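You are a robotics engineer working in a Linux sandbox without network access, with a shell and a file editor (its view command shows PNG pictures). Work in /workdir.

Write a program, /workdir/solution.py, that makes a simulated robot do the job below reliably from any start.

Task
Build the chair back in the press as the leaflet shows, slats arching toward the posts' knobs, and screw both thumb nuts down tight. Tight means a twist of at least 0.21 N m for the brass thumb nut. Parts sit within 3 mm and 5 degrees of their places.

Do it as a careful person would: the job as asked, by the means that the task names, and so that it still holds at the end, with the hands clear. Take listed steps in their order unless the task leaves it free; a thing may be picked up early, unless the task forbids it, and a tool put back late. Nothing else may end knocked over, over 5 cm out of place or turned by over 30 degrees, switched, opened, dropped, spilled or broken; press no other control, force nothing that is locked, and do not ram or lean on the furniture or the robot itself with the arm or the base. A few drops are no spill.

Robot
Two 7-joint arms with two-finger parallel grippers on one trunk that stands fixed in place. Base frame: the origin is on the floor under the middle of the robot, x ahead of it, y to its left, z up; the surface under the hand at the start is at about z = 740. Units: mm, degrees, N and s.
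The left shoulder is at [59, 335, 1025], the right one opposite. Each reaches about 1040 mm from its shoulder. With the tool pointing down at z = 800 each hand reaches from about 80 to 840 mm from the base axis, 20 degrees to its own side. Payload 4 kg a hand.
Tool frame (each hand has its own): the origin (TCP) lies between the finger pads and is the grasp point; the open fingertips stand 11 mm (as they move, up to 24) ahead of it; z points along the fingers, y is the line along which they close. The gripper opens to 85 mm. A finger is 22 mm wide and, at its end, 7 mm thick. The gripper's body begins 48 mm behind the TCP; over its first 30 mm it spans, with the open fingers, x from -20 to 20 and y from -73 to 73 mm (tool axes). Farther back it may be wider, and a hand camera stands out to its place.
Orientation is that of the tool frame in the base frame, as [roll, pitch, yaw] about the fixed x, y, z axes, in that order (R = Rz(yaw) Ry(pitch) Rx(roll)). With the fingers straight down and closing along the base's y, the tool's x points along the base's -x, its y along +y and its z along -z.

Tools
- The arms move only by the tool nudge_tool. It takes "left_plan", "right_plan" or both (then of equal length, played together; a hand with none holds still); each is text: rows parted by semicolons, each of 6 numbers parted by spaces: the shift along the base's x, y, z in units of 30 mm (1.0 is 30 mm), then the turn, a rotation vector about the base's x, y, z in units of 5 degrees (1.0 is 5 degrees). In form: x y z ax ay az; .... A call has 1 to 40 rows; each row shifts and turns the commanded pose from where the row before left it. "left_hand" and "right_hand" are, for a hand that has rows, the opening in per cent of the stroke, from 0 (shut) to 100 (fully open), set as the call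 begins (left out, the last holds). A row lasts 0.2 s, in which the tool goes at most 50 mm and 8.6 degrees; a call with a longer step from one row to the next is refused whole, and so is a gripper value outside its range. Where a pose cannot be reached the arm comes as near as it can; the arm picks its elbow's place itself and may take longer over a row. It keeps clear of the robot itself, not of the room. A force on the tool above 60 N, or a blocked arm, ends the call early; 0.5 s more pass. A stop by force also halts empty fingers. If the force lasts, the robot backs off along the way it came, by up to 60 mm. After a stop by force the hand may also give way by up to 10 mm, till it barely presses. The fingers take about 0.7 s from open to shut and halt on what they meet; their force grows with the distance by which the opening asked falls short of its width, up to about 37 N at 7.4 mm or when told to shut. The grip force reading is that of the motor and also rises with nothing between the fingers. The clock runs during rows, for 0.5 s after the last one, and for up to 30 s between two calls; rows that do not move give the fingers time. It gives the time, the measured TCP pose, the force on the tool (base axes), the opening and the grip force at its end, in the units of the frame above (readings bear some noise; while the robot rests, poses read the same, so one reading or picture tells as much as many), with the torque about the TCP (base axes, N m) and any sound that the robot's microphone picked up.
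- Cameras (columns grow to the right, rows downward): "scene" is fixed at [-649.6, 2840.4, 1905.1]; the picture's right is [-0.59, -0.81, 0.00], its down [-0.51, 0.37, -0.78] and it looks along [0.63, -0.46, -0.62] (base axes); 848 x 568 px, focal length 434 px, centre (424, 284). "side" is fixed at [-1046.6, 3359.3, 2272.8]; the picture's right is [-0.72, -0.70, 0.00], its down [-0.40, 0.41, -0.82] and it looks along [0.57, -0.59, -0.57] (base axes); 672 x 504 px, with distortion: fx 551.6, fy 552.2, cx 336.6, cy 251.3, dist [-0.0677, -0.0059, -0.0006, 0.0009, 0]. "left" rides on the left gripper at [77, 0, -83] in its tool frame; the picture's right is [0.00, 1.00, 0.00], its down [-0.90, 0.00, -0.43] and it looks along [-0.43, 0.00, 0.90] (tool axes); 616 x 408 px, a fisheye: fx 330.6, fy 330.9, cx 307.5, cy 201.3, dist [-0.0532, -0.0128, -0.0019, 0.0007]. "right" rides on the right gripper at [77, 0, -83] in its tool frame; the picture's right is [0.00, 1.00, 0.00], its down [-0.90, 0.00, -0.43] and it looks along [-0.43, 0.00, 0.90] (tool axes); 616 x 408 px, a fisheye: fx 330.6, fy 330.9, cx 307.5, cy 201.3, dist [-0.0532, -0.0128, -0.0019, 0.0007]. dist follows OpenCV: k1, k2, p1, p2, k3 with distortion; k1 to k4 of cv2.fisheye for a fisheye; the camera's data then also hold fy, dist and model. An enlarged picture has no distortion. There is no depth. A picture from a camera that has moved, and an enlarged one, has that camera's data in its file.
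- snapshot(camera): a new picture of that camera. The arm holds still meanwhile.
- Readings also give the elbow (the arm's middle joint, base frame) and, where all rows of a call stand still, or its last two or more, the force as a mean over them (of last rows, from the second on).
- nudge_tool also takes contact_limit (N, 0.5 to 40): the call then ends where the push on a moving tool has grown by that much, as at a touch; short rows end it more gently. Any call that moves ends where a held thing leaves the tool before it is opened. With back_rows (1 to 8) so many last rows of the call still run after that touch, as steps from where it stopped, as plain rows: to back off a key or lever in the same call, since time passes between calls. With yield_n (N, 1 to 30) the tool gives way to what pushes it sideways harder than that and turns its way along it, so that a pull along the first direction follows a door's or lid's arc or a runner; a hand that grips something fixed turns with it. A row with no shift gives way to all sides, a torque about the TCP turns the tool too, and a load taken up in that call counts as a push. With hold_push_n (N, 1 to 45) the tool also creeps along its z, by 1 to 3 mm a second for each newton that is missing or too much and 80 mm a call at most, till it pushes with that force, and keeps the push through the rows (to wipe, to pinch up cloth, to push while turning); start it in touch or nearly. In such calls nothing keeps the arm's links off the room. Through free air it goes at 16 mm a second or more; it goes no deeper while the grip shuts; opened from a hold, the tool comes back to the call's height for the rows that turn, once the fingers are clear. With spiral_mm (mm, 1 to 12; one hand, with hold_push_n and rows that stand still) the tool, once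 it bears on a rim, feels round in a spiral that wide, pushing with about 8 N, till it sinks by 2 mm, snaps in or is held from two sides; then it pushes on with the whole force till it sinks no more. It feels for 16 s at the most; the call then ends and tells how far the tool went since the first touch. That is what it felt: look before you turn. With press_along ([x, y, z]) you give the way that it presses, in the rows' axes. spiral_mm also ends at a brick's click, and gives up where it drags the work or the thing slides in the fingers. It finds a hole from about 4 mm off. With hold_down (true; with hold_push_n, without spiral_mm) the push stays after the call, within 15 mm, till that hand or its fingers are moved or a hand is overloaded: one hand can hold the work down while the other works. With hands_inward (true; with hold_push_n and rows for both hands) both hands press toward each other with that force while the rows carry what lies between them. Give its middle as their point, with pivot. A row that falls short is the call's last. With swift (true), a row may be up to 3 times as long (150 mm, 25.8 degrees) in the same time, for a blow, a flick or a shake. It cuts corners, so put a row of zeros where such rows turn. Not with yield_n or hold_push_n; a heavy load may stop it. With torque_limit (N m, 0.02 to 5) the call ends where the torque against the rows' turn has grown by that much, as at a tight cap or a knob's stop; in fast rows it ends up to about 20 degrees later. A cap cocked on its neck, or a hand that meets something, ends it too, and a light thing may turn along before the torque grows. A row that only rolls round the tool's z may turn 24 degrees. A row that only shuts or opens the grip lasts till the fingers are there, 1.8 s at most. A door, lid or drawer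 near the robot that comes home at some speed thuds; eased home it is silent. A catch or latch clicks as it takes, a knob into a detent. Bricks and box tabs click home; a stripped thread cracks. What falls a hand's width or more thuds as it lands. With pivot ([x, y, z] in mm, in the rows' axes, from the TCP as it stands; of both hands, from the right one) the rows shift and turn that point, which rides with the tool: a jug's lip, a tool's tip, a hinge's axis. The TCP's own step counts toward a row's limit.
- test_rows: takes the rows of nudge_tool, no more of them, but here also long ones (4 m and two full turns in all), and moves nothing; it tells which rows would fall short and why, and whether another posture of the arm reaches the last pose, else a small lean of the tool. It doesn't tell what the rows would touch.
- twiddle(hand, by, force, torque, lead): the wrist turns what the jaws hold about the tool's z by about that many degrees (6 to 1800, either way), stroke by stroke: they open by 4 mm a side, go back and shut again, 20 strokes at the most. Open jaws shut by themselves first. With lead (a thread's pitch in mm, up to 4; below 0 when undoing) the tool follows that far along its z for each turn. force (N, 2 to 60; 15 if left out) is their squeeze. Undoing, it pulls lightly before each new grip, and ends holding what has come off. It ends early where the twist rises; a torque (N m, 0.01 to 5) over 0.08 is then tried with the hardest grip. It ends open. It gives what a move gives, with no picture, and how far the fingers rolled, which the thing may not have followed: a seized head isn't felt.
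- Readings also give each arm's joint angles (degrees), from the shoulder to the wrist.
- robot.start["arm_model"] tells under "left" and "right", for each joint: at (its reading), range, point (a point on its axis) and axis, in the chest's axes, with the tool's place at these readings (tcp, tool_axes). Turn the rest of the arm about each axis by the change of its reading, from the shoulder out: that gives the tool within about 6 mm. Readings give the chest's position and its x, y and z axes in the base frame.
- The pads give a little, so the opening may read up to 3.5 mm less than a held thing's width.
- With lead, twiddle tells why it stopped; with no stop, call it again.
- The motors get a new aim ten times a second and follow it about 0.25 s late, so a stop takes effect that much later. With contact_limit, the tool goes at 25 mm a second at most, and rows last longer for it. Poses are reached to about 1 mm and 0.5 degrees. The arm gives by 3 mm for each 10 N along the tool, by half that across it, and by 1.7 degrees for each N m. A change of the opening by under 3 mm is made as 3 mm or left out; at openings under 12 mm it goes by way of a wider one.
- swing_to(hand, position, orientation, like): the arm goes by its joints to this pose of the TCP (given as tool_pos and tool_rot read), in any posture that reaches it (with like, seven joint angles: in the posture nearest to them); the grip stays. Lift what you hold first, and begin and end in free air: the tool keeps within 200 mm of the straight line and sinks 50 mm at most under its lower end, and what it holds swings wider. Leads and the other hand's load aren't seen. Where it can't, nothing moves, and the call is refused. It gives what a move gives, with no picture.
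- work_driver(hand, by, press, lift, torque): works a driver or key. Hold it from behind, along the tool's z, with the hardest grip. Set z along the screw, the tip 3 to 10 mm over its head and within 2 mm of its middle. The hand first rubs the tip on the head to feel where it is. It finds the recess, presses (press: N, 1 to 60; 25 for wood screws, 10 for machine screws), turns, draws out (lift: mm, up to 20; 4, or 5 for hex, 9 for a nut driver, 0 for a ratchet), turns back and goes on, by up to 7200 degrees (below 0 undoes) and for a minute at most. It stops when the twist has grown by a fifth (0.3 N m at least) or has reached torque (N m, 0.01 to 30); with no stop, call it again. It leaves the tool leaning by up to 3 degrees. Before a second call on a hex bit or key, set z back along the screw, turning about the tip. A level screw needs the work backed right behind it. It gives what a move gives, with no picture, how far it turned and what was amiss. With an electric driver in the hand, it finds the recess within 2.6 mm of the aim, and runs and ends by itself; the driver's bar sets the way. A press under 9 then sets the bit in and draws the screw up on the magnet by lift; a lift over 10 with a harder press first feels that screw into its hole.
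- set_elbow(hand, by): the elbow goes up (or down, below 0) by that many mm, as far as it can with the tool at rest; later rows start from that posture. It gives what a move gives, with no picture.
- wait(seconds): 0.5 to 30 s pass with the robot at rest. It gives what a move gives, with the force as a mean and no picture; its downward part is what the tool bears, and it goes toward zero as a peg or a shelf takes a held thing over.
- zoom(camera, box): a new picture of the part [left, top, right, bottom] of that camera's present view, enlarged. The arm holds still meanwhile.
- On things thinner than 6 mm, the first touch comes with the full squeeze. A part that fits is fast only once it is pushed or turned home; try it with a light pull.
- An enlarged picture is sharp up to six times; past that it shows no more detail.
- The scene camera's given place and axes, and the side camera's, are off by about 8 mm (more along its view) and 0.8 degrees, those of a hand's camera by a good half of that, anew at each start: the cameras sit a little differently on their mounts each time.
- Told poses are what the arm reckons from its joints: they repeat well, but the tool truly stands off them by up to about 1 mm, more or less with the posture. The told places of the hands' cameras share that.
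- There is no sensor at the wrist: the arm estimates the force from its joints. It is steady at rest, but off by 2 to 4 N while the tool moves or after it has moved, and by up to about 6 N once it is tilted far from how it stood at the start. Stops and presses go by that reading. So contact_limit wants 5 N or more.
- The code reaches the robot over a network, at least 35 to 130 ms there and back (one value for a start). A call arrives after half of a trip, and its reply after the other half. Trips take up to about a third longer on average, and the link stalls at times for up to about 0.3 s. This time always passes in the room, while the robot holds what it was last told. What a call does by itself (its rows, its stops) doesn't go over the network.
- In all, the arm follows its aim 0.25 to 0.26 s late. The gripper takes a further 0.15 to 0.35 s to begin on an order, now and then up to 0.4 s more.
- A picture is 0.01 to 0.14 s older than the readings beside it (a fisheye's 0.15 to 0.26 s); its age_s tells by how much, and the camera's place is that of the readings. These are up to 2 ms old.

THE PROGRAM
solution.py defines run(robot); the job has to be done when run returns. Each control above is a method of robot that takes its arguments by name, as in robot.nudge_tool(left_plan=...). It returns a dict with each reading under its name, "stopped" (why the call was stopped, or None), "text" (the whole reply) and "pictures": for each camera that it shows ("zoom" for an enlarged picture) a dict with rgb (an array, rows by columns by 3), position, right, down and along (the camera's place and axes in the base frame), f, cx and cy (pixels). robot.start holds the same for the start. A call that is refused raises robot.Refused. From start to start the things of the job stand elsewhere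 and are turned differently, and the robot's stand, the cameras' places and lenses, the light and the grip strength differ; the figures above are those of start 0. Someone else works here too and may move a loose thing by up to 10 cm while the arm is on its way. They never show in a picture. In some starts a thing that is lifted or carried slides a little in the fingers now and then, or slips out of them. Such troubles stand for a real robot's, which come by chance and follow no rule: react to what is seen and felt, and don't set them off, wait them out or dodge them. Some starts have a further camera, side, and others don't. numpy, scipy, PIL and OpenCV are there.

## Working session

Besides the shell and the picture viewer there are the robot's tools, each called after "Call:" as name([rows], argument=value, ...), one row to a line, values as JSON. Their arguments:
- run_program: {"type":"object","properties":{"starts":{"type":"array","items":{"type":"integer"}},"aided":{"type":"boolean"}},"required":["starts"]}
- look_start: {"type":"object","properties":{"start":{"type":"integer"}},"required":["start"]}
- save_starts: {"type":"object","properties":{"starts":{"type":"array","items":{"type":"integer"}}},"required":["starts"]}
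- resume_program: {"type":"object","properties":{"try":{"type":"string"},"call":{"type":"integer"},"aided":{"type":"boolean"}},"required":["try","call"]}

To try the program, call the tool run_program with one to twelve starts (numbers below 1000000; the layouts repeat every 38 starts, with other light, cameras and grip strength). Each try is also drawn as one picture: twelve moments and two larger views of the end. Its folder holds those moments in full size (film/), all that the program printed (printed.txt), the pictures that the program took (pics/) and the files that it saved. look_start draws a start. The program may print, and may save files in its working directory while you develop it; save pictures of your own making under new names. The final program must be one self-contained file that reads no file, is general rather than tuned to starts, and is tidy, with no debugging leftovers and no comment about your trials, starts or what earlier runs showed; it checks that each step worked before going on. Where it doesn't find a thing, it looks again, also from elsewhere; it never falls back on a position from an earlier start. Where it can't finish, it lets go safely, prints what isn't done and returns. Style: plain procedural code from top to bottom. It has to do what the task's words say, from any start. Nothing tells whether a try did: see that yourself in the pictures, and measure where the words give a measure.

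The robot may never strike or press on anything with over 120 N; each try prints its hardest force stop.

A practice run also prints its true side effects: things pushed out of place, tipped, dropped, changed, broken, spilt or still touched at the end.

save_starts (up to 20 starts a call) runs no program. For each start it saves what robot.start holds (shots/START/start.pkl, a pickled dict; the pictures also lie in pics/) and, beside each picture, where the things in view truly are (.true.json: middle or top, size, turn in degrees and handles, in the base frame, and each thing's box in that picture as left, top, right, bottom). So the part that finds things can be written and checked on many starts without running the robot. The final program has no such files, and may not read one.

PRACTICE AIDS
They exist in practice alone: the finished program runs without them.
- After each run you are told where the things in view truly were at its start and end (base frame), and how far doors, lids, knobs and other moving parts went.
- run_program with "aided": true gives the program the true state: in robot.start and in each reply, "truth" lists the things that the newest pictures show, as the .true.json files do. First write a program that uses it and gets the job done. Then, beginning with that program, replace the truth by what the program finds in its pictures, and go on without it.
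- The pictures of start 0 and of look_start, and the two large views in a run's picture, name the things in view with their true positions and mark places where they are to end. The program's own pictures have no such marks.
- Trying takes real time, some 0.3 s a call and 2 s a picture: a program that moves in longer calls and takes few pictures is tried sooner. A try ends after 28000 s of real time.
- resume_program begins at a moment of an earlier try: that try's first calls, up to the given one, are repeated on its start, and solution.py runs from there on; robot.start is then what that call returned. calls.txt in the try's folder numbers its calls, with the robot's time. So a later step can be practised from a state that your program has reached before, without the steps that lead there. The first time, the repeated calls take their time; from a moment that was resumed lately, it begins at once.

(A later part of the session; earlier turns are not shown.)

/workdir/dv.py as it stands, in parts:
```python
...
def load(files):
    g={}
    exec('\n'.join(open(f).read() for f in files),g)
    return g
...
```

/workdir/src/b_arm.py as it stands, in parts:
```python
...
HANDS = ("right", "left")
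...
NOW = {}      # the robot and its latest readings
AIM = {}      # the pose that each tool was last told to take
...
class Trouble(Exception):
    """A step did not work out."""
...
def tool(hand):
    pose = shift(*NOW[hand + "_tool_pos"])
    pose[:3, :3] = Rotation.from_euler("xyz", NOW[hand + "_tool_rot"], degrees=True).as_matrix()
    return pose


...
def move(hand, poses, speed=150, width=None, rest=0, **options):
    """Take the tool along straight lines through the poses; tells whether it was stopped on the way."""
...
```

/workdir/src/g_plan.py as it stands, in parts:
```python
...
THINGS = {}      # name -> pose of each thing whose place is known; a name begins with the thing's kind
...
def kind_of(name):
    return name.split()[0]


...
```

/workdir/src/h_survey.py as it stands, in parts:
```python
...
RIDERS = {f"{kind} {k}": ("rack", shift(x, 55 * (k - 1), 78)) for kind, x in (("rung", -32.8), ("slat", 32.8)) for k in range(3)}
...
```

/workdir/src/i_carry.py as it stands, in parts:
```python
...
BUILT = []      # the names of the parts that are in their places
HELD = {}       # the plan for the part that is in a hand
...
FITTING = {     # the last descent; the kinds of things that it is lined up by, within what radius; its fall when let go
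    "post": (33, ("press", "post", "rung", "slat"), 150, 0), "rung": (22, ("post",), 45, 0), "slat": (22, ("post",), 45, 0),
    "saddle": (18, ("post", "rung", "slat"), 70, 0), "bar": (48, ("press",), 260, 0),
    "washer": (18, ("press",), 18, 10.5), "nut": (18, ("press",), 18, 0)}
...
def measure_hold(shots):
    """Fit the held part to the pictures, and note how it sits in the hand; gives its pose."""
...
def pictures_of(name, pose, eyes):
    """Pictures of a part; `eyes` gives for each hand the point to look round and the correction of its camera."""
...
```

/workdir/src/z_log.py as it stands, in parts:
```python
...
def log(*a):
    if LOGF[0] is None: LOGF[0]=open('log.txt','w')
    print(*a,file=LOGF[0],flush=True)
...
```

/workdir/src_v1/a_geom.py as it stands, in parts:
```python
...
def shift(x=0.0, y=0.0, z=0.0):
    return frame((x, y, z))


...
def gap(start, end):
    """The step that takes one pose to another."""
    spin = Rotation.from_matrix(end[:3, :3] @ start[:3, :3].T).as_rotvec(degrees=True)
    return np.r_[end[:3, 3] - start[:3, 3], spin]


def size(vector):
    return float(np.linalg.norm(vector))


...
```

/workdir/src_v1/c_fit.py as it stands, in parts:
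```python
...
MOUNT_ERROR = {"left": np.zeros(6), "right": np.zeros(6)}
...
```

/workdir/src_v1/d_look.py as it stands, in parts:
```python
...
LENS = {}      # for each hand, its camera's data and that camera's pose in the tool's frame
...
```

```bash
cd /workdir && cat src/i_carry.py src/j_screw.py src/k_run.py src/z_log.py
```

```text
# ---------------------------------------------------------------- taking a part and putting it in its place

BUILT = []      # the names of the parts that are in their places
HELD = {}       # the plan for the part that is in a hand
PEEK = 25.0     # how far above the start of its last descent a part is held while it is measured
FITTING = {     # the last descent; the kinds of things that it is lined up by, within what radius; its fall when let go
    "post": (33, ("press", "post", "rung", "slat"), 150, 0), "rung": (22, ("post",), 45, 0), "slat": (22, ("post",), 45, 0),
    "saddle": (18, ("post", "rung", "slat"), 70, 0), "bar": (48, ("press",), 260, 0),
    "washer": (18, ("press",), 18, 10.5), "nut": (18, ("press",), 18, 0)}


def span_of(name):
    """How far a part reaches from its middle."""
    return np.linalg.norm(part_of(name)["points"], axis=1).max()


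def far_end(name, pose, hand):
    """The end of a long part that this hand's camera should watch: the lower one, or that on its side."""
    points = apply(pose, part_of(name)["points"])
    return points[np.argmax(0.2 * SIDE[hand] * points[:, 1] - points[:, 2])]


def watch(hand, point, toward, others):
    return look_at(hand, point + box(-40, 40, -60, 60, -30, 50), np.multiply(toward, (1, SIDE[hand], 1)), 330, others)


def still_there(name, hands):
    """Measure a loose part's pose anew from close by; tells whether it was found where it was.

    Of two hands, the first one sees an end of the part and the second is about to take it."""
    for hand in hands:
        for each in [RIDERS[name][0], name] if name in RIDERS else [name]:
            thing, others = loaded(each), things_but(each, *riders_of(each))
            if each not in RIDERS:
                shots = enlarge(hand, in_sight(hand, thing, THINGS[each], others))
            spread = 1.5 if each in RIDERS else 6
            pose, sure, _ = fit(thing, THINGS[each], shots, on_table(spread, min(15, 50 * spread / span_of(each))), others)
            if sure < SURE - 0.07:
                forget(each)
                RIDERS.pop(each, None)
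                return False
            note(each, pose)
    return True


def plan_drag(name):
    """The hand, the tool's pose on a part's top and the shift that bring the part where there is more room."""
    thing, pose, blocks = part_of(name), THINGS[name], blocks_but(name)
    points = apply(pose, thing["points"][::3])
    top, rim = np.r_[pose[:2, 3], points[:, 2].max()], points[points[:, 2] > TABLE + 2.5]
    shifts = np.vstack([ring(length, 0) for length in (15, 28)])
    walls = blocks[1:]
    spare = np.array([room_for(rim + share * shifts[:, None], np.zeros(len(rim)), walls) for share in (0, 0.15, 0.4, 0.7, 1)])
    middle = apply(THINGS["press"], (-190, 0, 0))[:2]
    worth = np.minimum(spare[-1], 45) - np.linalg.norm(top[:2] + shifts[:, :2] - middle, axis=1) / 4
    worth[spare.min(axis=0) < min(spare[0, 0] - 0.3, 3)] = -np.inf
    step, options = shifts[np.argmax(worth)], []
    for hand, heading, pitch in itertools.product(HANDS, range(-180, 180, 15), (0, 10, 20, 30, 40)):
        touch = aim(top, heading, pitch) @ shift(x=10 * (pitch > 0), z=-fingertip(0))
        poses = np.array([shift(*share * step) @ touch for share in (0, 0.5, 1)] + [touch @ shift(z=-BACK_OFF)])
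        if np.isfinite(worth.max()) and 270 < stretch(hand, poses).min() and stretch(hand, poses).max() < 725:
            options.append((pitch / 10 - min(hand_room(shift(z=8) @ poses, 0, walls).min(), 10) + facing(hand, poses)[0]
                            + max(0, -SIDE[hand] * top[1]) / 100, hand, poses[0]))
    for _, hand, touch in sorted(options, key=lambda option: option[0])[:25]:
        path = [touch @ shift(z=-BACK_OFF), shift(z=8) @ touch, shift(*step + 8 * UP) @ touch]
        if np.isfinite(best_track(hand, path, 0, blocks)[0]):
            return hand, path, step
    raise Trouble(f"found no way to take a {kind_of(name)}")


def drag(name):
    """Draw a part that cannot be gripped where it lies into the open, with the fingertips pressed on its top."""
    hand, path, step = plan_drag(name)
    go(hand, path, 0, name)
    grip(hand, 0)
    move(hand, path[1:2], 80)
    move(hand, [shift(z=-12) @ AIM[hand]], 10, contact_limit=5)
    move(hand, [], rest=3, hold_push_n=8, press_along=[0, 0, -1])
    move(hand, [shift(*step) @ AIM[hand]], 20, hold_push_n=8, press_along=[0, 0, -1])
    AIM[hand] = tool(hand)
    move(hand, [shift(z=15) @ AIM[hand], shift(z=15) @ AIM[hand] @ shift(z=-BACK_OFF)], 100)
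    forget(name)
    raise Lost(path[-1][:3, 3], f"the {kind_of(name)} lies where it cannot be gripped")


def take(kind, goal):
    """Pick up a loose part of a kind, in such a way that it can be brought to the goal."""
    names = [name for name in NAMES if kind_of(name) == kind and name not in BUILT]
    names = [name for name in names if size(gap(goal, THINGS[name])[:3]) < 30] or names
    plans = [choose_grasp(name, goal, FITTING[kind][0] + PEEK) for name in names]
    if not any(plans):
        lying = [name for name in names if THINGS[name][2, 3] < TABLE + 16]
        if not lying:
            raise Trouble(f"found no way to take a {kind} to its place")
        drag(lying[CHANCE.integers(len(lying))])
    plan = min(filter(None, plans), key=lambda plan: plan["cost"])
    name, hand = plan["name"], plan["hand"]
    before, hands = THINGS[name], [hand]
    track = go(hand, pick_path(plan["pick"]), plan["pick width"], name)
    if span_of(name) > 100 and watch(OTHER[hand], far_end(name, before, OTHER[hand]), (0, 0.5, 1), track[::2]):
        hands.insert(0, OTHER[hand])
    grip(hand, plan["pick width"])
    if not still_there(name, hands):
        raise Lost(before[:3, 3], f"the {kind} is not where it was")
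    pick = THINGS[name] @ inv(before) @ plan["pick"]
    move_exactly(hand, pick @ shift(z=-45), 50)
    blocked = move(hand, [AIM[hand] @ shift(z=45)], 25, contact_limit=10) and size(gap(tool(hand), pick)[:3]) > 2
    if not blocked:
        grip(hand, 0)
    if blocked or not -4 < opening(hand) - plan["width"] < 2.5:
        grip(hand, plan["pick width"])
        move(hand, [AIM[hand] @ shift(z=-BACK_OFF)], 100)
        for each in NAMES:
            if each in THINGS and each not in BUILT and each not in RIDERS and size(gap(THINGS[each], before)[:3]) < 200:
                forget(each)
        raise Lost(before[:3, 3], f"could not get hold of the {kind}")
    balls = part_of(name)["balls"]
    LOAD[hand] = np.c_[apply(plan["held"], balls[:, :3]), balls[:, 3]]
    HELD.update(plan, pick=pick)
    RIDERS.pop(name, None)
    del THINGS[name]
    move(hand, [shift(z=LIFT) @ AIM[hand]], 80)


def keep_hold():
    if opening(HELD["hand"]) < HELD["width"] - 4.5:
        raise Trouble(f"the {kind_of(HELD['name'])} slipped out of the fingers")


def landmarks(kind, point):
    """The edges of what has been built, round a point, by which a part of this kind is lined up."""
    _, kinds, radius, _ = FITTING[kind]
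    return joined([(part_of(name), shift(*-point) @ THINGS[name]) for name in ["press"] + BUILT if kind_of(name) in kinds], radius)


def peeks(hover, point):
    """Tool poses above the hover pose, those first from which the part in the hand hides least of its place."""
    hand, name = HELD["hand"], HELD["name"]
    poses = np.array([shift(*step) @ hover for step in [PEEK * UP, *ring(32, PEEK, sides=8)]])
    marks, blocks = landmarks(kind_of(name), point), blocks_but()
    seen = np.array([len(in_sight(hand, marks, shift(*point), things_but() + [(part_of(name), pose @ HELD["held"])], pose))
                     for pose in poses], float)
    spare = np.minimum(room_for(carried(poses, LOAD[hand]), LOAD[hand][:, 3], blocks), hand_room(poses, opening(hand), blocks))
    seen[0] *= 1.2
    return [poses[k] for k in np.argsort(-seen) if spare[k] > min(10, spare[0] - 1)]


def bearings(hand, name, pose, point):
    """How far the things round a point stand off their places as a hand's camera sees them, and its pictures."""
    marks, others = landmarks(kind_of(name), point), things_but() + [(part_of(name), pose)]
    own = in_sight(hand, part_of(name), pose, things_but())
    shots = enlarge(hand, np.vstack([in_sight(hand, marks, shift(*point), others), own[np.linalg.norm(own - point, axis=1) < 190]]))
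    found = fit(marks, shift(*point), shots, WAYS[[0, 1, 2, 5]] * np.array([[4], [4], [1], [0.5]]), others, scanned=2)[0]
    if kind_of(name) == "saddle":
        found[1, 3] = point[1]
    return found @ shift(*-point), shots


def in_hand_ways(hand, pose, slide, angle):
    """The ways in which a held part may be off: it slides along the pads and turns between them."""
    x, y, z = tool(hand)[:3, :3].T
    turns = [np.r_[np.cross(np.radians(spin), pose[:3, 3] - tool(hand)[:3, 3]), spin] for spin in (angle * y, 0.6 * x, 0.6 * z)]
    return [np.r_[slide * x, 0, 0, 0], np.r_[slide * z, 0, 0, 0], *turns, np.r_[y, 0, 0, 0]]


def measure_hold(shots):
    """Fit the held part to the pictures, and note how it sits in the hand; gives its pose."""
    hand, name = HELD["hand"], HELD["name"]
    pose, fits = tool(hand) @ HELD["held"], []
    for slide in (4, 12):
        ways = in_hand_ways(hand, pose, slide, min(3 * slide, 100 * slide / span_of(name)))
        fits.append(fit(part_of(name), pose, shots, ways, things_but()))
        if fits[-1][1] > SURE + 0.1:
            break
    pose, sure, _ = max(fits, key=lambda result: result[2])
    if sure < SURE - 0.12:
        raise Trouble(f"cannot make out how the {kind_of(name)} sits in the hand")
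    HELD["held"] = inv(tool(hand)) @ pose
    return pose


def pictures_of(name, pose, eyes):
    """Pictures of a part; `eyes` gives for each hand the point to look round and the correction of its camera."""
    shots = []
    for hand, (point, correction) in eyes.items():
        points = in_sight(hand, part_of(name), inv(correction) @ pose, things_but(name))
        shots += [dict(shot, told=correction @ shot["told"])
                  for shot in enlarge(hand, points[np.linalg.norm(points - point, axis=1) < 190])]
    return shots


def sits(name, pose, goal, sideways):
    """Whether a part is down at its goal, upright, and no more than so far to the side."""
    step = gap(goal, pose)
    lean = size(step[3:5])
    across = np.ptp(apply(goal, part_of(name)["points"])[:, :2], axis=0)
    rise = step[2] + np.radians(np.abs(step[4:2:-1]) @ across / 2)
    return -7 < rise < 5 and size(step[:2]) < sideways and lean < 8


def circle(hand, radius, sink):
    """Move the tool round in small level circles while it sinks, so that leaning tenons find their holes."""
    shares = np.linspace(0, 1, 25)[1:]
    radii = radius * np.minimum(1, 6 * np.minimum(shares, 1 - shares))
    move(hand, [shift(r * np.cos(6 * np.pi * s), r * np.sin(6 * np.pi * s), -sink * s) @ AIM[hand]
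                for r, s in zip(radii, shares)])


def lower(goal, eyes, force):
    """Lower the held part, which is lined up above its goal; tells whether it came to sit there."""
    hand, name = HELD["hand"], HELD["name"]
    seat, on_tenons = shift(z=-FITTING[kind_of(name)][0]) @ AIM[hand], kind_of(name) == "post" and goal[2, 2] < 0
    if on_tenons:
        move(hand, [shift(z=15) @ seat], 25)
    for radius, sink in ((2.0, 6), (3.0, 2), (4.0, 2)) if on_tenons else ((0, 0),):
        if on_tenons:
            circle(hand, radius, sink)
        move(hand, [shift(z=-2) @ seat], 25, rest=1, contact_limit=force)
        keep_hold()
        if sits(name, measure_hold(pictures_of(name, tool(hand) @ HELD["held"], eyes)), goal, 6):
            return True
    if on_tenons:
        circle(hand, 1.5, -16)
    return False


def put():
    """Bring the held part over its goal, line it up by what the cameras see, lower it and let go."""
    hand, other, name, goal = HELD["hand"], OTHER[HELD["hand"]], HELD["name"], HELD["goal"]
    descent, _, _, fall = FITTING[kind_of(name)]
    point = np.r_[goal[:2, 3], apply(goal, part_of(name)["points"])[:, 2].min()]
    for attempt in range(4):
        keep_hold()
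        way = place_path(goal @ inv(HELD["held"]), descent)
        width, blocks = HELD["place width"], blocks_but()
        peek = next((pose for pose in peeks(way[0], point) if np.isfinite(best_track(hand, [pose] + way, width, blocks)[0])), way[0])
        if attempt and can_follow(hand, [peek] + way, width, blocks):
            move(hand, [peek], 80, rest=1)
        else:
            track = go(hand, [peek] + way, width, name)
        keep_hold()
        end = far_end(name, goal, other)
        own = camera_of(planned_shot(hand))[:3, 3] - end
        sides = sorted(ring(1, 0.75)[6:13], key=lambda side: abs(unit(own[:2] * (1, SIDE[other])) @ side[:2]) + abs(side.sum() - 0.75) / 3)
        watched = span_of(name) > 50 and any(watch(other, end, side, track[::2]) for side in sides[2 * attempt::3])
        offset, shots = bearings(hand, name, tool(hand) @ HELD["held"], point)
        eyes = {hand: (point, np.eye(4))}
        if watched:
            theirs, more = bearings(other, name, tool(hand) @ HELD["held"], end)
            eyes[other] = end, offset @ inv(theirs)
            shots += [dict(shot, told=eyes[other][1] @ shot["told"]) for shot in more]
        measure_hold(shots)
        move_exactly(hand, shift(z=descent) @ offset @ goal @ inv(HELD["held"]), span_of(name))
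        if lower(offset @ goal, eyes, 8 + 5 * attempt):
            break
        move(hand, [shift(z=(offset @ goal @ inv(HELD["held"]))[2, 3] + descent - AIM[hand][2, 3]) @ AIM[hand]], 50)
    else:
        raise Trouble(f"the {kind_of(name)} would not go into its place")
    let_go(width)
    goal = shift(z=-fall) @ goal
    ways = WAYS * np.array([[4], [4], [3]] + [[min(8, 200 / span_of(name))]] * 3)
    pose, sure, _ = fit(part_of(name), offset @ goal, pictures_of(name, offset @ goal, eyes), ways, things_but())
    if sure < SURE - 0.12:
        raise Lost(goal[:3, 3], f"the {kind_of(name)} did not stay in its place")
    THINGS[name] = inv(offset) @ pose
    if not sits(name, pose, offset @ goal, 4):
        raise Trouble(f"the {kind_of(name)} does not sit right")
    THINGS[name] = goal
    BUILT.append(name)


def let_go(width):
    hand = HELD["hand"]
    grip(hand, width)
    LOAD[hand] = NOTHING
    HELD.clear()
    move(hand, [AIM[hand] @ shift(z=-BACK_OFF)], 100, rest=1)


def put_back():
    """Set the held part down where it was taken from."""
    hand, name, pick = HELD["hand"], HELD["name"], HELD["pick"]
    if opening(hand) > HELD["width"] - 4.5:
        move(hand, [shift(z=LIFT) @ AIM[hand]], 80)
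        go(hand, place_path(pick, LIFT), HELD["pick width"], name)
        move(hand, [shift(z=-2) @ pick], 25, contact_limit=8)
        THINGS[name] = pick @ HELD["held"]
    let_go(HELD["pick width"])


def install(kind, goal):
    """Put a part of a kind at its goal; after a mishap, look for the parts anew and try again."""
    near = None
    for attempt in range(7):
        try:
            search(near)
            take(kind, shift(z=FITTING[kind][3]) @ goal)
            return put()
        except Trouble as trouble:
            near = trouble.args[0] if isinstance(trouble, Lost) else tool(HELD.get("hand", "right"))[:3, 3]
            if HELD:
                put_back()
            if attempt == 6:
                raise
# ---------------------------------------------------------------- screwing a nut down

PITCH, NUT_START, NUT_SEAT = 1.25, 243.4, 236.3      # the thread, and a nut's height before and after
NUT_GRIP, NUT_OPEN = 31.0, 42.0


def stroke_poses(point, pitch, headings):
    hold = shift(x=5 * np.sin(np.radians(pitch)), z=5 - fingertip(NUT_GRIP))
    return [aim(point + 1.5 * UP, heading, pitch) @ hold for heading in headings]


def stroke_path(point, pitch, first, sweep):
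    poses = stroke_poses(point, pitch, np.arange(first, first - sweep - 1, -15))
    return [poses[0] @ shift(z=-BACK_OFF)] + poses


def plan_strokes(name):
    """The hand, its lean, its first heading and the sweep by which a nut is best turned."""
    point, blocks, options = THINGS[name][:3, 3], blocks_but(name), []
    for hand, *stroke in itertools.product(HANDS, (0, 15, 30, 45), range(-180, 180, 30), (180, 120, 90, 60)):
        poses = np.array(stroke_path(point, *stroke))
        reach = stretch(hand, poses)
        if 262 < reach.min() and reach.max() < 729:
            options.append((360 / stroke[2] + stroke[0] / 30 + max(0, reach.max() - 660) / 25 + facing(hand, poses).mean()
                            + max(0, -SIDE[hand] * point[1]) / 100, hand, stroke))
    best = (np.inf,)
    for rough, hand, stroke in sorted(options):
        if rough + 1.5 > best[0]:
            break
        best = min(best, (rough + best_track(hand, stroke_path(point, *stroke), NUT_OPEN, blocks)[0], hand, stroke))
    if not np.isfinite(best[0]):
        raise Trouble("found no way to turn a nut")
    return {"hand": best[1], "stroke": best[2], "sunk": 0.0}


def measure_nut(name, plan):
    """Note where the nut is, and how far it has sunk since it was first seen from this pose of the hand."""
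    hand, others = plan["hand"], things_but(name)
    shots = enlarge(hand, in_sight(hand, PARTS["nut"], THINGS[name], others))
    ways = np.vstack([across_view(shots[0], THINGS[name][:3, 3], 3), WAYS[5] * 15, WAYS[2] * 5])
    pose, sure, _ = fit(PARTS["nut"], THINGS[name], shots, ways, others)
    if sure < SURE - 0.12:
        raise Trouble("a nut is not on its rod")
    THINGS[name] = pose
    plan["sunk"] = plan.setdefault("top", pose[2, 3]) - pose[2, 3]


def slips(hand, poses):
    """Turn on in small steps; tells whether the nut stood against a hard twist while the jaws rode over a corner."""
    widths, twists = [], []
    for pose in poses:
        move(hand, [pose])
        widths.append(opening(hand))
        twists.append(NOW[hand + "_ft_torque"][2])
    widths, top = np.array(widths), int(np.argmax(widths))
    return min(widths[top] - widths[:top + 1].min(), widths[top] - widths[top:].min()) >= 0.35 and np.ptp(twists) >= 0.25


def stroke(name, plan, feel):
    """One stroke with the jaws shut and back with them open; with `feel`, tells whether the nut is tight."""
    hand, (pitch, first, sweep), point = plan["hand"], plan["stroke"], THINGS[name][:3, 3]
    sinking = PITCH * sweep / 360
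    forth = stroke_poses(point - sinking * UP, pitch, np.linspace(first, first - sweep, int(sweep / 8.5) + 2))
    grip(hand, 0)
    if not -4 < opening(hand) - NUT_GRIP < 2.5:
        grip(hand, NUT_OPEN)
        raise Trouble("could not get hold of a nut")
    tight = False
    if feel:
        move(hand, stroke_poses(point, pitch, np.linspace(first, first - sweep + 48, int(sweep / 8.5) + 2))[1:])
        tight = slips(hand, stroke_poses(point, pitch, np.linspace(first - sweep + 42, first - sweep, 8)))
    else:
        move(hand, forth[1:], rest=1)
    grip(hand, NUT_OPEN)
    move(hand, forth[-2::-1], rest=1)
    THINGS[name] = shift(z=-sinking * (not tight)) @ THINGS[name]
    return tight


def approach_nut(name, plan):
    hand = plan["hand"]
    path = stroke_path(THINGS[name][:3, 3], *plan["stroke"])
    go(hand, path, NUT_OPEN, name)
    grip(hand, NUT_OPEN)
    if move(hand, [path[1]], 25, rest=1, contact_limit=10):
        raise Trouble("the fingers met something at a nut")


def screw(name, plan, tighten):
    """Turn a nut down to just above its seat, or on until it is tight."""
    hand, (_, _, sweep), depth = plan["hand"], plan["stroke"], NUT_START - NUT_SEAT
    approach_nut(name, plan)
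    try:
        for _ in range(16):
            measure_nut(name, plan)
            strokes = int((depth - 0.5 - plan["sunk"]) / PITCH * 360 / sweep)
            if strokes < 1 and not tighten:
                return
            for _ in range(int(np.clip(strokes, 1, 720 // sweep))):
                if not can_follow(hand, stroke_path(THINGS[name][:3, 3], *plan["stroke"])[1:], NUT_OPEN, blocks_but(name)):
                    move(hand, [AIM[hand] @ shift(z=-BACK_OFF)], 100)
                    approach_nut(name, plan)
                if stroke(name, plan, strokes < 1):
                    return
        raise Trouble("a nut did not come down tight")
    finally:
        grip(hand, NUT_OPEN)
        move(hand, [AIM[hand] @ shift(z=-BACK_OFF)], 100)
# ---------------------------------------------------------------- the job


def leaflet(press):
    """The leaflet's steps in their order, up to the washers: what each is called, the kind of part and its place."""
    lower = press @ shift(0, -7, 42) @ turn(z=-90)
    steps = [("the lower post", "post", lower)]
    steps += [("the rungs", "rung", lower @ shift(x, 0, 69)) for x in RUNG_HOLES[::-1]]
    steps += [("the slats", "slat", lower @ shift(x, 0, 69)) for x in SLAT_SLOTS[::-1]]
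    steps += [("the upper post", "post", lower @ shift(z=138) @ turn(x=180))]
    steps += [("the saddles", "saddle", press @ shift(0, y, 194) @ turn(z=90)) for y in CRADLES[::-1]]
    steps += [("the bar", "bar", press @ shift(z=216) @ turn(z=90))]
    return steps + [("the washers", "washer", press @ shift(0, y, 227.5)) for y in RODS[::-1]]


def run(robot):
    NOW.update(robot.start, robot=robot)
    doing = "the search for the parts"
    try:
        find_press()
        search()
        for doing, kind, goal in leaflet(THINGS["press"]):
            install(kind, goal)
        doing, plans = "the thumb nuts", {}
        for y in RODS[::-1]:
            install("nut", THINGS["press"] @ shift(0, y, NUT_START))
            plans[BUILT[-1]] = plan_strokes(BUILT[-1])
            screw(BUILT[-1], plans[BUILT[-1]], tighten=len(plans) == 2)
        for name in plans:
            screw(name, plans[name], tighten=True)
        print("The chair back is in the press and both thumb nuts are tight.")
    except Trouble as trouble:
        print(f"Not done: {doing}, and what comes after that ({trouble.args[-1]}).")
    if "press" in THINGS:
        for hand in HANDS:
            park(hand)
# ---- dev logging
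import pickle, time, traceback
np.set_printoptions(precision=2, suppress=True, linewidth=200)
LOGF=[None]; NCALL=[0]; NFIT=[0]; TRUE={}; T0=time.time()
def log(*a):
    if LOGF[0] is None: LOGF[0]=open('log.txt','w')
    print(*a,file=LOGF[0],flush=True)
def ps(p): return '(%.1f %.1f %.1f y%.1f t%.1f)'%(*p[:3,3],yaw_of(p),tilt_of(p))
_call = call
def call(control, **a):
    try: r = _call(control, **a)
    except NOW['robot'].Refused as e:
        log('   REFUSED',control,e,{k:np.round(v).tolist() for k,v in a.items() if k in('position','orientation','like','box')}); raise
    NCALL[0]+=1
    h = a.get('hand') or ('left' if 'left_plan' in a else 'right' if 'right_plan' in a else None)
    if h:
        opts={k:v for k,v in a.items() if k not in ('hand','left_plan','right_plan','position','orientation','like')}
        ex=[l for l in r['text'].split('\n') if l and not l.startswith(('left_','right_','clock','chest','left joints','right joints','stops so','hardest press'))]
        log('   #%d %.0fs %s %s'%(NCALL[0],r['clock'],control[:5],h[0]), r[h+'_tool_pos'], r[h+'_tool_rot'], 'F', r[h+'_force'], 'T',r[h+'_ft_torque'],'w', r[h+'_gripper_width'], 'J', [int(v) for v in r[h+'_joint angles']], {k:(round(v,2) if isinstance(v,float) else v) for k,v in opts.items()} or '', ('STOP ' if r['stopped'] else '')+' | '.join(ex)[:300])
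    return r
_as_shot=as_shot
def as_shot(picture,hand):
    s=_as_shot(picture,hand); s['call']=NCALL[0]; s['truth']=NOW.get('truth'); return s
KINDS={'ash chair post':'post','short oak rung':'rung','arched cherry slat':'slat','walnut saddle block':'saddle','press bar':'bar','steel washer':'washer','brass thumb nut':'nut','parts block':'rack','washer rest':'rest'}
def nearest_truth(pose,shots,kind=None):
    best=None
    for s in shots:
        for t in s.get('truth') or []:
            if kind and KINDS.get(t['name'])!=kind: continue
            c=pose[:3,3]+(6.3*pose[:3,0] if 'slat' in t['name'] else 0); d=c-t['centre']
            if best is None or size(d)<best[0]: best=(size(d),d,t)
    return '' if best is None or best[0]>150 else 'true %s d%s y%s t%s'%(KINDS.get(best[2]['name'],best[2]['name']),best[1].round(1),best[2]['yaw'],best[2]['tilt'])
_fit=fit
def fit(part,pose,shots,free,others=(),scanned=3):
    import sys
    t=time.time(); r=_fit(part,pose,shots,free,others,scanned); f=sys._getframe(1)
    while f.f_code.co_name.startswith('<'): f=f.f_back
    name=f.f_locals.get('each') or f.f_locals.get('name') or ''; NFIT[0]+=1
    log('  fit%d %s %s %s sure %.2f ev %.0f moved %s -> %s %s [%.1fs]'%(NFIT[0],f.f_code.co_name,name,''.join(s['hand'][0] for s in shots),r[1],r[2],gap(pose,r[0]).round(1),ps(r[0]),nearest_truth(r[0],shots,kind_of(name)) if name and f.f_code.co_name!='bearings' else '',time.time()-t))
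    for s in shots:
        if not s.get('saved'):
            pickle.dump({k:v for k,v in s.items() if k!='tone'},open('shot%d%s.pkl'%(s['call'],s['hand'][0]),'wb')); s['saved']=1
    key=lambda p: next((k for k,v in PARTS.items() if v is p),None) or {k:v for k,v in p.items()}
    pickle.dump(dict(part=key(part),pose=pose,shots=[('%d%s'%(s['call'],s['hand'][0]),s['told'],s['arms']) for s in shots],free=free,others=[(key(p),q) for p,q in others],scanned=scanned,result=r,mount={k:v.copy() for k,v in MOUNT_ERROR.items()}),open('fit%d.pkl'%NFIT[0],'wb'))
    return r
def traced(name,show=lambda a,r:''):
    fn=globals()[name]
    def wrap(*a,**k):
        t=time.time()
        try: r=fn(*a,**k)
        except Trouble as e:
            log('  !! %s raised %r'%(name,e)); raise
        log(' %s %s [%.1fs]'%(name,show(a,r),time.time()-t)); return r
    globals()[name]=wrap
traced('spot',lambda a,r:a[0]+' '+' '.join('%.2f(%d %d %d)'%(s,*p[:2,3],yaw_of(p)) for s,p in r))
traced('calibrate',lambda a,r:'%s %s %s'%(ps(THINGS['press']),MOUNT_ERROR['right'],MOUNT_ERROR['left']))
traced('choose_grasp',lambda a,r:a[0]+(' none' if r is None else ' %s cost %.1f w%g/%g/%g pick %s place %s'%(r['hand'],r['cost'],r['width'],r['pick width'],r['place width'],ps(r['pick']@turn(x=180)),ps(r['goal']@inv(r['held'])@turn(x=180)))))
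traced('look_at',lambda a,r:'%s %s cost %.1f'%(a[0],r,view_cost(a[0],tool(a[0])[None],a[1],np.array(a[2],float),a[3])[0]))
traced('route',lambda a,r:'%s %s'%(a[0],None if r is None else len(r)))
traced('plan_drag',lambda a,r:'%s %s %s'%(r[0],ps(r[1][1]),r[2])); traced('go',lambda a,r:a[0]); traced('search'); traced('take'); traced('put'); traced('put_back')
traced('sits',lambda a,r:'%s %s %s'%(a[0],r,gap(a[2],a[1]).round(1)))
traced('plan_strokes',lambda a,r:str(r)); traced('measure_nut',lambda a,r:'sunk %.2f'%a[1]['sunk']); traced('stroke',lambda a,r:'%s %s'%(a[2],r)); traced('screw')
_install=install
def install(kind,goal):
    state=dict(THINGS=THINGS,BUILT=BUILT,RIDERS=RIDERS,MOUNT_ERROR=MOUNT_ERROR,AIM=AIM,LENS={h:{k:v for k,v in l.items() if k not in('rgb','tone','truth')} for h,l in LENS.items()},NOW={k:v for k,v in NOW.items() if k not in('robot','pictures','truth')})
    pickle.dump(state,open('state%d.pkl'%NCALL[0],'wb'))
    log('=== %s at call %d clock %.0f real %.0f goal %s'%(kind,NCALL[0],NOW['clock'],time.time()-T0,ps(goal)))
    if len(BUILT)>=STOP_AFTER: raise Trouble('dev stop')
    return _install(kind,goal)
STOP_AFTER=99
_run=run
def run(robot):
    try: _run(robot)
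    except Exception: log(traceback.format_exc()); print(traceback.format_exc()[-600:])
    log('=== end clock %.0f real %.0f'%(NOW['clock'],time.time()-T0))
```

```bash
cd /workdir && ls runs | tail -15; ls runs/031_start52 | grep -v '^shot\|^fit' ; sed -n 205,240p runs/031_start52/calls.txt | cut -c1-200; cat mk.py x1.py lg.sh; W=250 ./lg.sh 31 52 'at call 209' 1 | head -70
```

```text
030_start11
030_start5
030_start8
031_start41
031_start42
031_start44
031_start45
031_start47
031_start48
031_start50
031_start51
031_start52
031_start54
031_start56
031_start58
calls.txt
film
film.png
log.txt
pics
printed.txt
solution.py
state100.pkl
state124.pkl
state150.pkl
state179.pkl
state209.pkl
state38.pkl
state72.pkl
205 258.9 s zoom
206 260.2 s nudge_tool
207 261.8 s nudge_tool
208 261.9 s zoom
209 261.9 s zoom
210 265.3 s swing_to
211 267.6 s swing_to
212 268.4 s nudge_tool
213 270.3 s swing_to
214 272.9 s swing_to
215 273.7 s nudge_tool
216 274.4 s nudge_tool
217 274.5 s zoom
218 275.8 s nudge_tool
219 276.8 s nudge_tool
220 277.8 s nudge_tool
221 280.6 s nudge_tool
222 281.7 s nudge_tool
223 283.1 s nudge_tool
224 287.0 s swing_to
225 288.6 s swing_to
226 289.4 s nudge_tool
227 292.8 s swing_to
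228 293.6 s nudge_tool
229 293.7 s zoom
230 293.8 s zoom
231 295.1 s nudge_tool
232 296.1 s nudge_tool
233 297.0 s nudge_tool
234 298.6 s nudge_tool
235 298.7 s zoom
236 298.8 s zoom
237 299.9 s nudge_tool
238 301.3 s nudge_tool
239 301.6 s zoom
240 301.7 s zoom
import sys,glob
src=''.join(open(f).read().rstrip()+'\n\n\n' for f in sorted(glob.glob('src/*.py'))+sys.argv[1:])
open('solution.py','w').write(src)
PUSH=10
def run(robot):
    NOW.update(robot.start, robot=robot)
    try:
        find_press(); search()
        log('leaflet',ps(THINGS['leaflet']))
        P=THINGS['press']
        far=lambda k: max((n for n in NAMES if kind_of(n)==k),key=lambda n:THINGS[n][0,3])
        for n in ['bar',far('nut'),far('saddle')]:
            b=THINGS[n]; pl=plan_drag(n)
            if pl is None: print(n,'no plan'); continue
            try: drag(n)
            except Lost as e: search(e.args[0])
            print(n,pl[0],ps(pl[1][1]@turn(x=180)),pl[2],'->',gap(b,THINGS[n]).round(1))
    except Exception: print(traceback.format_exc()[-800:])
#!/bin/bash
# lg.sh run start from-pattern [calls]
f=runs/$(printf %03d $1)_start$2/log.txt
if [ -n "$4" ]; then sed -n "/$3/,\$p" $f; else sed -n "/$3/,\$p" $f | grep -vE '^   #|^ route . ?|^ search|^ go |^ take|^ put |^ sits .* True' | sed 's/ \[[0-9.]*s\]$//'; fi | cut -c1-${W:-200}
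=== slat at call 209 clock 262 real 283 goal (702.7 -15.7 851.0 y-90.2 t0.0)
 search  [0.0s]
 choose_grasp slat 1 right cost 3.6 w6/22/22 pick (508.7 353.4 882.9 y91.3 t50.0) place (702.7 -22.7 915.9 y89.8 t50.0) [0.9s]
 route left 1 [0.0s]
   #210 265s swing l [509.4, 454.4, 1033.6] [-154.3, -1.9, -42.6] F [-0.2, 0.6, 1.6] T [-0.14, 0.02, -0.21] w 85.2 J [-30, 11, -30, 104, 29, 49, 28]  
   #211 268s swing l [298.0, 495.2, 1220.5] [179.8, -25.1, 35.2] F [-0.8, -0.8, 0.1] T [0.02, -0.17, -0.02] w 85.2 J [-33, -20, 0, 95, 0, 79, 0]  
   #212 268s nudge l [298.4, 495.4, 1220.4] [179.9, -25.0, 35.1] F [-0.8, -0.6, 0.2] T [0.0, -0.17, -0.03] w 85.2 J [-33, -20, 0, 95, 0, 79, 0]  
 route right 2 [0.4s]
   #213 270s swing r [719.1, 18.7, 1034.6] [166.6, -48.6, 96.3] F [1.3, 1.3, 2.5] T [-0.42, 0.39, -0.05] w 21.9 J [4, 49, -14, 53, -39, 60, 92]  
   #214 273s swing r [509.2, 300.4, 928.2] [179.8, -49.8, 91.4] F [1.0, 0.3, 2.0] T [-0.26, 0.36, -0.14] w 21.9 J [21, 59, -43, 67, -5, 28, 58]  
   #215 274s nudge r [509.7, 300.3, 928.3] [179.8, -49.8, 91.4] F [1.1, 0.3, 2.1] T [-0.27, 0.36, -0.13] w 21.9 J [21, 59, -43, 67, -5, 28, 59]  
 go right [6.0s]
   #216 274s nudge r [509.7, 300.3, 928.3] [179.8, -49.8, 91.4] F [1.0, 0.3, 2.0] T [-0.27, 0.35, -0.14] w 21.9 J [21, 59, -43, 67, -5, 28, 59] {'right_hand': 25.88} 
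  fit66 still_there rack r sure 0.62 ev 134 moved [-0.2 -0.2  0.   0.   0.   0. ] -> (507.6 393.0 740.0 y-88.7 t0.0) true rack d[ -0.4   0.  -11. ] y-89.0 t0 [0.1s]
  fit67 still_there slat 1 r sure 0.59 ev 81 moved [ 0.1  0.   0.   0.   0.  -0.2] -> (508.4 360.3 818.0 y-88.9 t0.0) true slat d[-0.4 -0.   0. ] y-89.0 t0 [0.1s]
   #218 276s nudge r [509.1, 318.3, 911.5] [179.8, -49.8, 91.4] F [0.6, 0.3, 2.2] T [-0.42, 0.2, 0.06] w 21.9 J [24, 61, -42, 65, -4, 27, 58]  
   #219 277s nudge r [509.3, 319.1, 912.2] [-179.7, -50.4, 91.0] F [1.4, 0.0, 2.4] T [-0.44, 0.24, -0.06] w 21.9 J [23, 61, -43, 65, -5, 27, 59]  
   #220 278s nudge r [509.2, 318.8, 912.1] [179.8, -49.8, 90.9] F [1.4, -0.2, 1.6] T [-0.28, 0.25, 0.16] w 21.9 J [24, 61, -42, 65, -5, 27, 58]  
   #221 281s nudge r [508.1, 353.0, 883.1] [179.8, -49.8, 90.9] F [0.9, -0.5, 1.3] T [-0.24, 0.18, -0.03] w 21.9 J [28, 65, -40, 59, -4, 26, 57] {'contact_limit': 10} 
   #222 282s nudge r [508.1, 352.9, 883.0] [179.8, -49.8, 90.9] F [0.9, -0.5, 1.4] T [-0.3, 0.18, 0.05] w 6.0 J [28, 65, -40, 59, -4, 26, 57] {'right_hand': 0.0} 
   #223 283s nudge r [507.9, 353.6, 932.3] [179.7, -49.7, 91.0] F [-0.1, 0.0, 1.5] T [-0.3, 0.15, -0.32] w 6.0 J [29, 61, -39, 57, -4, 31, 54]  
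 take  [13.5s]
 route right 2 [0.2s]
   #224 287s swing r [611.1, 34.3, 1188.0] [-174.6, -58.5, 84.9] F [0.5, 1.5, 2.4] T [-0.55, 0.18, -0.12] w 6.0 J [4, 37, -13, 55, -50, 77, 81]  
   #225 289s swing r [702.9, -23.4, 962.7] [180.0, -50.1, 89.7] F [0.6, 0.0, 2.4] T [-0.53, 0.28, 0.01] w 6.0 J [0, 56, -15, 52, -39, 68, 95]  
   #226 289s nudge r [702.5, -23.1, 963.2] [180.0, -50.1, 89.7] F [0.7, 0.1, 2.4] T [-0.53, 0.28, 0.02] w 6.0 J [0, 56, -15, 52, -39, 68, 95]  
 go right [4.9s]
 route left 1 [0.0s]
   #227 293s swing l [495.5, 58.4, 934.9] [-160.0, -7.4, -95.4] F [1.5, -1.1, -0.5] T [0.06, 0.21, -0.11] w 85.2 J [11, 24, -30, 105, 30, 35, 34]  
   #228 294s nudge l [495.8, 58.6, 935.3] [-160.0, -7.4, -95.3] F [1.5, -1.0, -0.7] T [0.04, 0.22, -0.12] w 85.2 J [11, 24, -30, 105, 30, 35, 34]  
 look_at left True cost 0.2 [3.0s]
  fit68 bearings slat 1 r sure 0.29 ev -1 moved [ 0.2 -0.  -0.   0.   0.   0. ] -> (702.9 -15.7 782.0 y0.0 t0.0)  [0.0s]
  fit69 bearings slat 1 l sure 0.40 ev 10 moved [ 0.3 -1.6  0.4  0.   0.   0. ] -> (701.6 -5.7 782.4 y0.0 t0.0)  [0.0s]
  fit70 measure_hold slat 1 rl sure 0.70 ev 110 moved [-0.5  1.  -0.1  0.6  0.2 -0.1] -> (702.1 -15.1 898.1 y-90.4 t0.7) true slat d[-1.   0.6  0.1] y-90.0 t0 [0.1s]
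   #231 295s nudge r [703.4, -23.7, 939.0] [179.6, -49.3, 90.0] F [0.9, 0.8, 2.0] T [-0.44, 0.34, -0.07] w 6.0 J [0, 58, -15, 54, -39, 66, 97]  
   #232 296s nudge r [702.3, -22.5, 937.9] [179.7, -49.3, 90.0] F [0.8, 1.0, 1.7] T [-0.53, 0.49, -0.01] w 6.0 J [0, 58, -15, 54, -39, 66, 97]  
   #233 297s nudge r [703.4, -22.8, 937.8] [179.7, -49.3, 90.5] F [0.7, 1.3, 1.2] T [-0.27, 0.43, -0.06] w 6.0 J [0, 58, -15, 53, -39, 67, 97]  
   #234 299s nudge r [703.4, -22.6, 927.6] [179.8, -49.4, 90.4] F [0.5, 1.1, 2.0] T [-0.37, 0.24, -0.15] w 6.0 J [0, 59, -16, 53, -39, 66, 98] {'contact_limit': 8} STOP stopped in row 5 (right hand): the force on the tool changed by as much as was as
  fit71 measure_hold slat 1 rl sure 0.57 ev 101 moved [-0.   0.3  0.3  0.   0.1 -0.1] -> (703.0 -15.0 862.8 y-89.9 t0.2) true slat d[-0.   0.7 -0.2] y-90.0 t0 [0.1s]
 sits slat 1 False [ 0.1  0.7 11.8  0.   0.2  0.3] [0.0s]
   #237 300s nudge r [703.4, -22.7, 938.2] [179.6, -49.3, 90.6] F [0.6, 1.4, 2.3] T [-0.55, 0.34, -0.13] w 6.0 J [0, 58, -15, 53, -38, 66, 97]  
   #238 301s nudge r [703.0, 8.4, 962.6] [179.5, -49.8, 90.2] F [0.7, -0.3, 2.2] T [-0.33, 0.43, -0.06] w 6.0 J [3, 57, -16, 51, -38, 66, 93]  
 look_at left True cost 0.2 [0.2s]
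  fit72 bearings slat 1 r sure 0.63 ev 14 moved [-0.1  0.2  0.   0.   0.   0. ] -> (702.6 -15.5 782.0 y0.0 t0.0)  [0.0s]
  fit73 bearings slat 1 l sure 0.41 ev 12 moved [ 0.1 -2.1  0.4  0.   0.   0. ] -> (701.4 -6.1 782.4 y0.0 t0.0)  [0.0s]
  fit74 measure_hold slat 1 rl sure 0.65 ev 115 moved [-0.2  1.4 -0.7 -0.2  0.1 -0. ] -> (702.6 17.8 897.1 y-90.4 t0.2) true slat d[-0.4  1.5  0.1] y-90.0 t0 [0.2s]
   #241 303s nudge r [702.6, -24.5, 938.1] [179.5, -49.8, 90.1] F [0.8, 0.4, 1.8] T [-0.34, 0.28, 0.07] w 6.0 J [0, 58, -16, 54, -38, 65, 98]  
   #242 304s nudge r [702.9, -24.7, 938.5] [178.9, -49.7, 90.9] F [0.6, 0.2, 1.6] T [-0.29, 0.32, -0.03] w 6.0 J [0, 58, -16, 54, -38, 65, 98]  
   #243 306s nudge r [702.9, -22.8, 927.6] [178.7, -50.2, 91.2] F [0.6, 1.5, 2.6] T [-0.47, 0.33, 0.0] w 6.0 J [0, 59, -17, 55, -39, 64, 99] {'contact_limit': 13} STOP stopped in row 6 (right hand): the force on the tool changed by as much as was ask
  fit75 measure_hold slat 1 rl sure 0.48 ev 102 moved [-0.2 -1.7  0.9 -0.7  0.1 -0.1] -> (702.9 -14.6 863.0 y-90.1 t0.3) true slat d[-0.2  1.1  0. ] y-90.0 t0 [0.1s]
  fit76 measure_hold slat 1 rl sure 0.50 ev 101 moved [-0.2 -1.7  0.9 -0.8  0.1 -0.1] -> (702.9 -14.6 863.0 y-90.1 t0.3) true slat d[-0.1  1.1  0.1] y-90.0 t0 [0.1s]
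 sits slat 1 False [ 0.2  0.9 12.  -0.1 -0.3  0.1] [0.0s]
   #246 307s nudge r [703.7, -23.8, 937.3] [178.5, -50.0, 91.3] F [0.2, 0.5, 2.6] T [-0.48, 0.17, -0.33] w 6.0 J [0, 58, -17, 54, -38, 65, 98]  
   #247 309s nudge r [703.4, 7.5, 962.7] [179.1, -50.2, 90.8] F [-0.2, -0.4, 2.0] T [-0.32, 0.07, -0.27] w 6.0 J [2, 57, -17, 51, -38, 66, 93]  
 route left 1 [0.0s]
   #248 312s swing l [569.5, 209.1, 906.2] [160.9, -20.6, 18.8] F [-0.2, -0.8, -1.8] T [-0.07, -0.05, -0.1] w 85.2 J [3, 24, -7, 113, -16, 17, -9]  
   #249 313s nudge l [569.6, 208.4, 906.7] [160.9, -20.7, 18.6] F [-0.2, -0.8, -1.8] T [-0.07, -0.05, -0.09] w 85.2 J [3, 24, -7, 113, -16, 17, -9]  
 look_at left True cost 0.3 [4.5s]
  fit77 bearings slat 1 r sure 0.67 ev 16 moved [-0.  -0.3 -0.   0.   0.   0. ] -> (702.7 -16.0 782.0 y0.0 t0.0)  [0.0s]
  fit78 bearings slat 1 l sure 0.53 ev 12 moved [ 0.  -1.7  0.3  0.   0.   0. ] -> (701.3 -5.7 782.3 y0.0 t0.0)  [0.0s]
  fit79 measure_hold slat 1 rl sure 0.72 ev 110 moved [ 0.2 -2.  -0.1 -0.5 -0.  -0.1] -> (703.3 13.6 897.7 y-90.2 t0.6) true slat d[-0.7 -0.7 -0.2] y-90.0 t0 [0.1s]
   #252 315s nudge r [703.2, -23.4, 937.7] [178.9, -50.5, 91.0] F [1.3, 1.3, 2.2] T [-0.5, 0.51, 0.14] w 6.0 J [-1, 58, -18, 54, -38, 65, 98]  
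   #253 316s nudge r [703.8, -22.6, 937.5] [179.7, -50.7, 90.4] F [0.6, 1.3, 2.5] T [-0.53, 0.33, -0.14] w 6.0 J [-1, 59, -18, 53, -38, 66, 98]  
   #254 317s nudge r [702.4, -22.2, 937.6] [179.0, -50.9, 91.1] F [0.3, 1.4, 2.2] T [-0.48, 0.29, -0.23] w 6.0 J [-1, 58, -18, 54, -38, 65, 99]  
   #255 318s nudge r [703.3, -21.8, 927.2] [178.2, -51.6, 91.6] F [-0.3, -0.1, 17.2] T [-0.38, 0.47, 0.12] w 6.3 J [-1, 59, -19, 55, -39, 64, 100] {'contact_limit': 18} 
  fit80 measure_hold slat 1 rl sure 0.43 ev 109 moved [-0.2 -2.5 -1.1 -0.7  0.1 -0.2] -> (703.6 -16.5 861.5 y-90.4 t0.6) true slat d[-0.5 -1.8 -1.5] y-90.0 t0 [0.1s]
  fit81 measure_hold slat 1 rl sure 0.42 ev 110 moved [-0.2 -2.5 -1.4 -1.1  0.  -0.2] -> (703.6 -16.5 861.3 y-90.4 t0.6) true slat d[-0.4 -1.8 -1.6] y-90.0 t0 [0.1s]
 sits slat 1 False [ 0.9 -0.5 10.3 -0.3 -0.6 -0.2] [0.0s]
   #258 320s nudge r [702.9, -23.6, 939.0] [179.0, -50.8, 91.1] F [1.5, 1.2, 1.4] T [-0.38, 0.32, -0.21] w 6.0 J [-1, 58, -18, 54, -38, 65, 98]  
   #259 321s nudge r [703.7, -21.9, 963.4] [178.7, -51.9, 91.2] F [1.2, 1.5, 2.6] T [-0.54, 0.37, 0.02] w 6.0 J [-1, 57, -19, 53, -38, 67, 97]  
```

```bash
cd /workdir && cat > xr.py <<'EOF'
# ---- dev: resume from a saved state
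import glob
NBUILT=[0]; SKIP=[0]
_find_press=find_press
def find_press():
    s=NOW['robot'].start
    if s['clock']<1: return _find_press()
    best=None
    for f in sorted(glob.glob('/workdir/runs/*/state*.pkl'))[::-1]:
        st=pickle.load(open(f,'rb'))
        d=sum(np.abs(np.array(st['NOW'][h+'_joint angles'])-s[h+'_joint angles']).sum() for h in HANDS)+abs(st['NOW']['clock']-s['clock'])/10
        if best is None or d<best[0]-1e-6: best=(d,f,st)
    d,f,st=best
    log('resume',f,d); NCALL[0]=int(f.split('state')[-1][:-4])
    THINGS.update(st['THINGS']); BUILT.extend(st['BUILT']); RIDERS.clear(); RIDERS.update(st['RIDERS'])
    MOUNT_ERROR.update(st['MOUNT_ERROR']); AIM.update(st['AIM']); LENS.update(st['LENS'])
    for k,v in st['NOW'].items(): NOW.setdefault(k,v)
    NBUILT[0]=len(BUILT)
_inst2=install
def install(kind,goal):
    SKIP[0]+=1
    if SKIP[0]>NBUILT[0]+MORE: raise Trouble('dev stop')
    if SKIP[0]>NBUILT[0]: _inst2(kind,goal)
MORE=1
EOF
cat > x2.py <<'EOF'
def lower(goal, eyes, force):
    hand, name = HELD["hand"], HELD["name"]
    top=AIM[hand]
    seat = shift(z=-FITTING[kind_of(name)][0]) @ AIM[hand]
    def look(tag):
        p=measure_hold(pictures_of(name, tool(hand) @ HELD["held"], eyes))
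        t=[t for t in NOW['truth'] if 'slat' in t['name']]; t=min(t,key=lambda t:size(np.array(t['centre'])-p[:3,3]))
        log('LOOK',tag,gap(goal,p).round(1),t['centre'],t['yaw'],t['tilt'])
    DOWN=dict(press_along=[0,0,-1])
    for off in ((1.2,0),(-1.2,0),(0.8,1.5),(-1.5,-1.5)):
      for mode in ('spiral','circle','yield'):
        log('---',off,mode)
        start=shift(*off)@top
        move(hand,[start],50,rest=1)
        move(hand,[shift(z=-7)@start],25,rest=1)
        if mode=='spiral':
            move(hand,[],rest=3,hold_push_n=8,spiral_mm=3,**DOWN)
        elif mode=='circle':
            a=AIM[hand]
            move(hand,[shift(r*np.cos(k*np.pi/4),r*np.sin(k*np.pi/4))@a for k,r in enumerate(np.r_[np.linspace(0,1.6,16),np.linspace(1.6,0,8)])],hold_push_n=5,**DOWN)
        else:
            move(hand,[shift(z=-24)@start],10,rest=1,yield_n=2)
        look(mode)
        AIM[hand]=tool(hand)
        move(hand,[shift(z=top[2,3]-AIM[hand][2,3])@AIM[hand]],50)
    move(hand,[top],50)
    raise ZeroDivisionError
EOF
python3 mk.py xr.py x2.py
```

```text
(no output)
```

Call:
resume_program(try="031_start52", call=209, aided=true)

```text
start 52: the program ran to its end; ended at 436 s after 94 calls; force stops 0; side effects: lb slat is still touched; picture: runs/032_start52/film.png
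truly, at the start (base frame, mm): ash chair post middle [463.0, 65.0, 754.0], turned -84.0 degrees; ash chair post middle [533.0, -20.0, 754.0], turned -91.0 degrees; short oak rung middle [453.0, 425.0, 818.0], turned -89.0 degrees; short oak rung middle [508.0, 426.0, 818.0], turned -89.0 degrees; short oak rung middle [563.0, 428.0, 818.0], turned -89.0 degrees; arched cherry slat middle [454.0, 353.0, 818.0], turned -89.0 degrees; arched cherry slat middle [509.0, 354.0, 818.0], turned -89.0 degrees; arched cherry slat middle [564.0, 356.0, 818.0], turned -89.0 degrees; walnut saddle block middle [530.0, -277.0, 752.0], turned -170.0 degrees; walnut saddle block middle [632.0, -413.0, 752.0], turned 71.0 degrees; press bar middle [611.0, 0.0, 750.0], turned -95.0 degrees; steel washer middle [726.0, -335.0, 756.0], turned -97.0 degrees; steel washer middle [718.0, -405.0, 756.0], turned -97.0 degrees; brass thumb nut middle [474.0, -257.0, 747.0], turned 79.0 degrees; brass thumb nut middle [444.0, -355.0, 747.0], turned -71.0 degrees
truly, at the end (base frame, mm): ash chair post middle [703.0, 3.0, 782.0], turned -90.0 degrees; ash chair post middle [533.0, -20.0, 754.0], turned -91.0 degrees; short oak rung middle [703.0, 50.0, 851.0], turned -105.0 degrees; short oak rung middle [703.0, 170.0, 851.0], turned -150.0 degrees; short oak rung middle [703.0, 110.0, 851.0], turned -135.0 degrees; arched cherry slat middle [703.0, -81.0, 851.0], turned -90.0 degrees; arched cherry slat middle [705.0, -34.0, 878.0], turned -90.0 degrees; arched cherry slat middle [703.0, -142.0, 851.0], turned -90.0 degrees; walnut saddle block middle [530.0, -277.0, 752.0], turned -170.0 degrees; walnut saddle block middle [632.0, -413.0, 752.0], turned 71.0 degrees; press bar middle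 [611.0, 0.0, 750.0], turned -95.0 degrees; steel washer middle [726.0, -335.0, 756.0], turned -97.0 degrees; steel washer middle [718.0, -405.0, 756.0], turned -97.0 degrees; brass thumb nut middle [474.0, -257.0, 747.0], turned 79.0 degrees; brass thumb nut middle [444.0, -355.0, 747.0], turned -71.0 degrees; leaflet middle [952.0, -213.0, 873.0], turned -88.0 degrees
~~~^^^^^^^^^^^^
  File "solution.py", line 1826, in install
    if SKIP[0]>NBUILT[0]: _inst2(kind,goal)
                          ~~~~~~^^^^^^^^^^^
  File "solution.py", line 1795, in install
    return _install(kind,goal)
  File "solution.py", line 1570, in install
    return put()
  File "solution.py", line 1776, in wrap
    try: r=fn(*a,**k)
           ~~^^^^^^^^
  File "solution.py", line 1526, in put
    if lower(offset @ goal, eyes, 8 + 5 * attempt):
       ~~~~~^^^^^^^^^^^^^^^^^^^^^^^^^^^^^^^^^^^^^^
  File "solution.py", line 1856, in lower
    raise ZeroDivisionError
ZeroDivisionError
```

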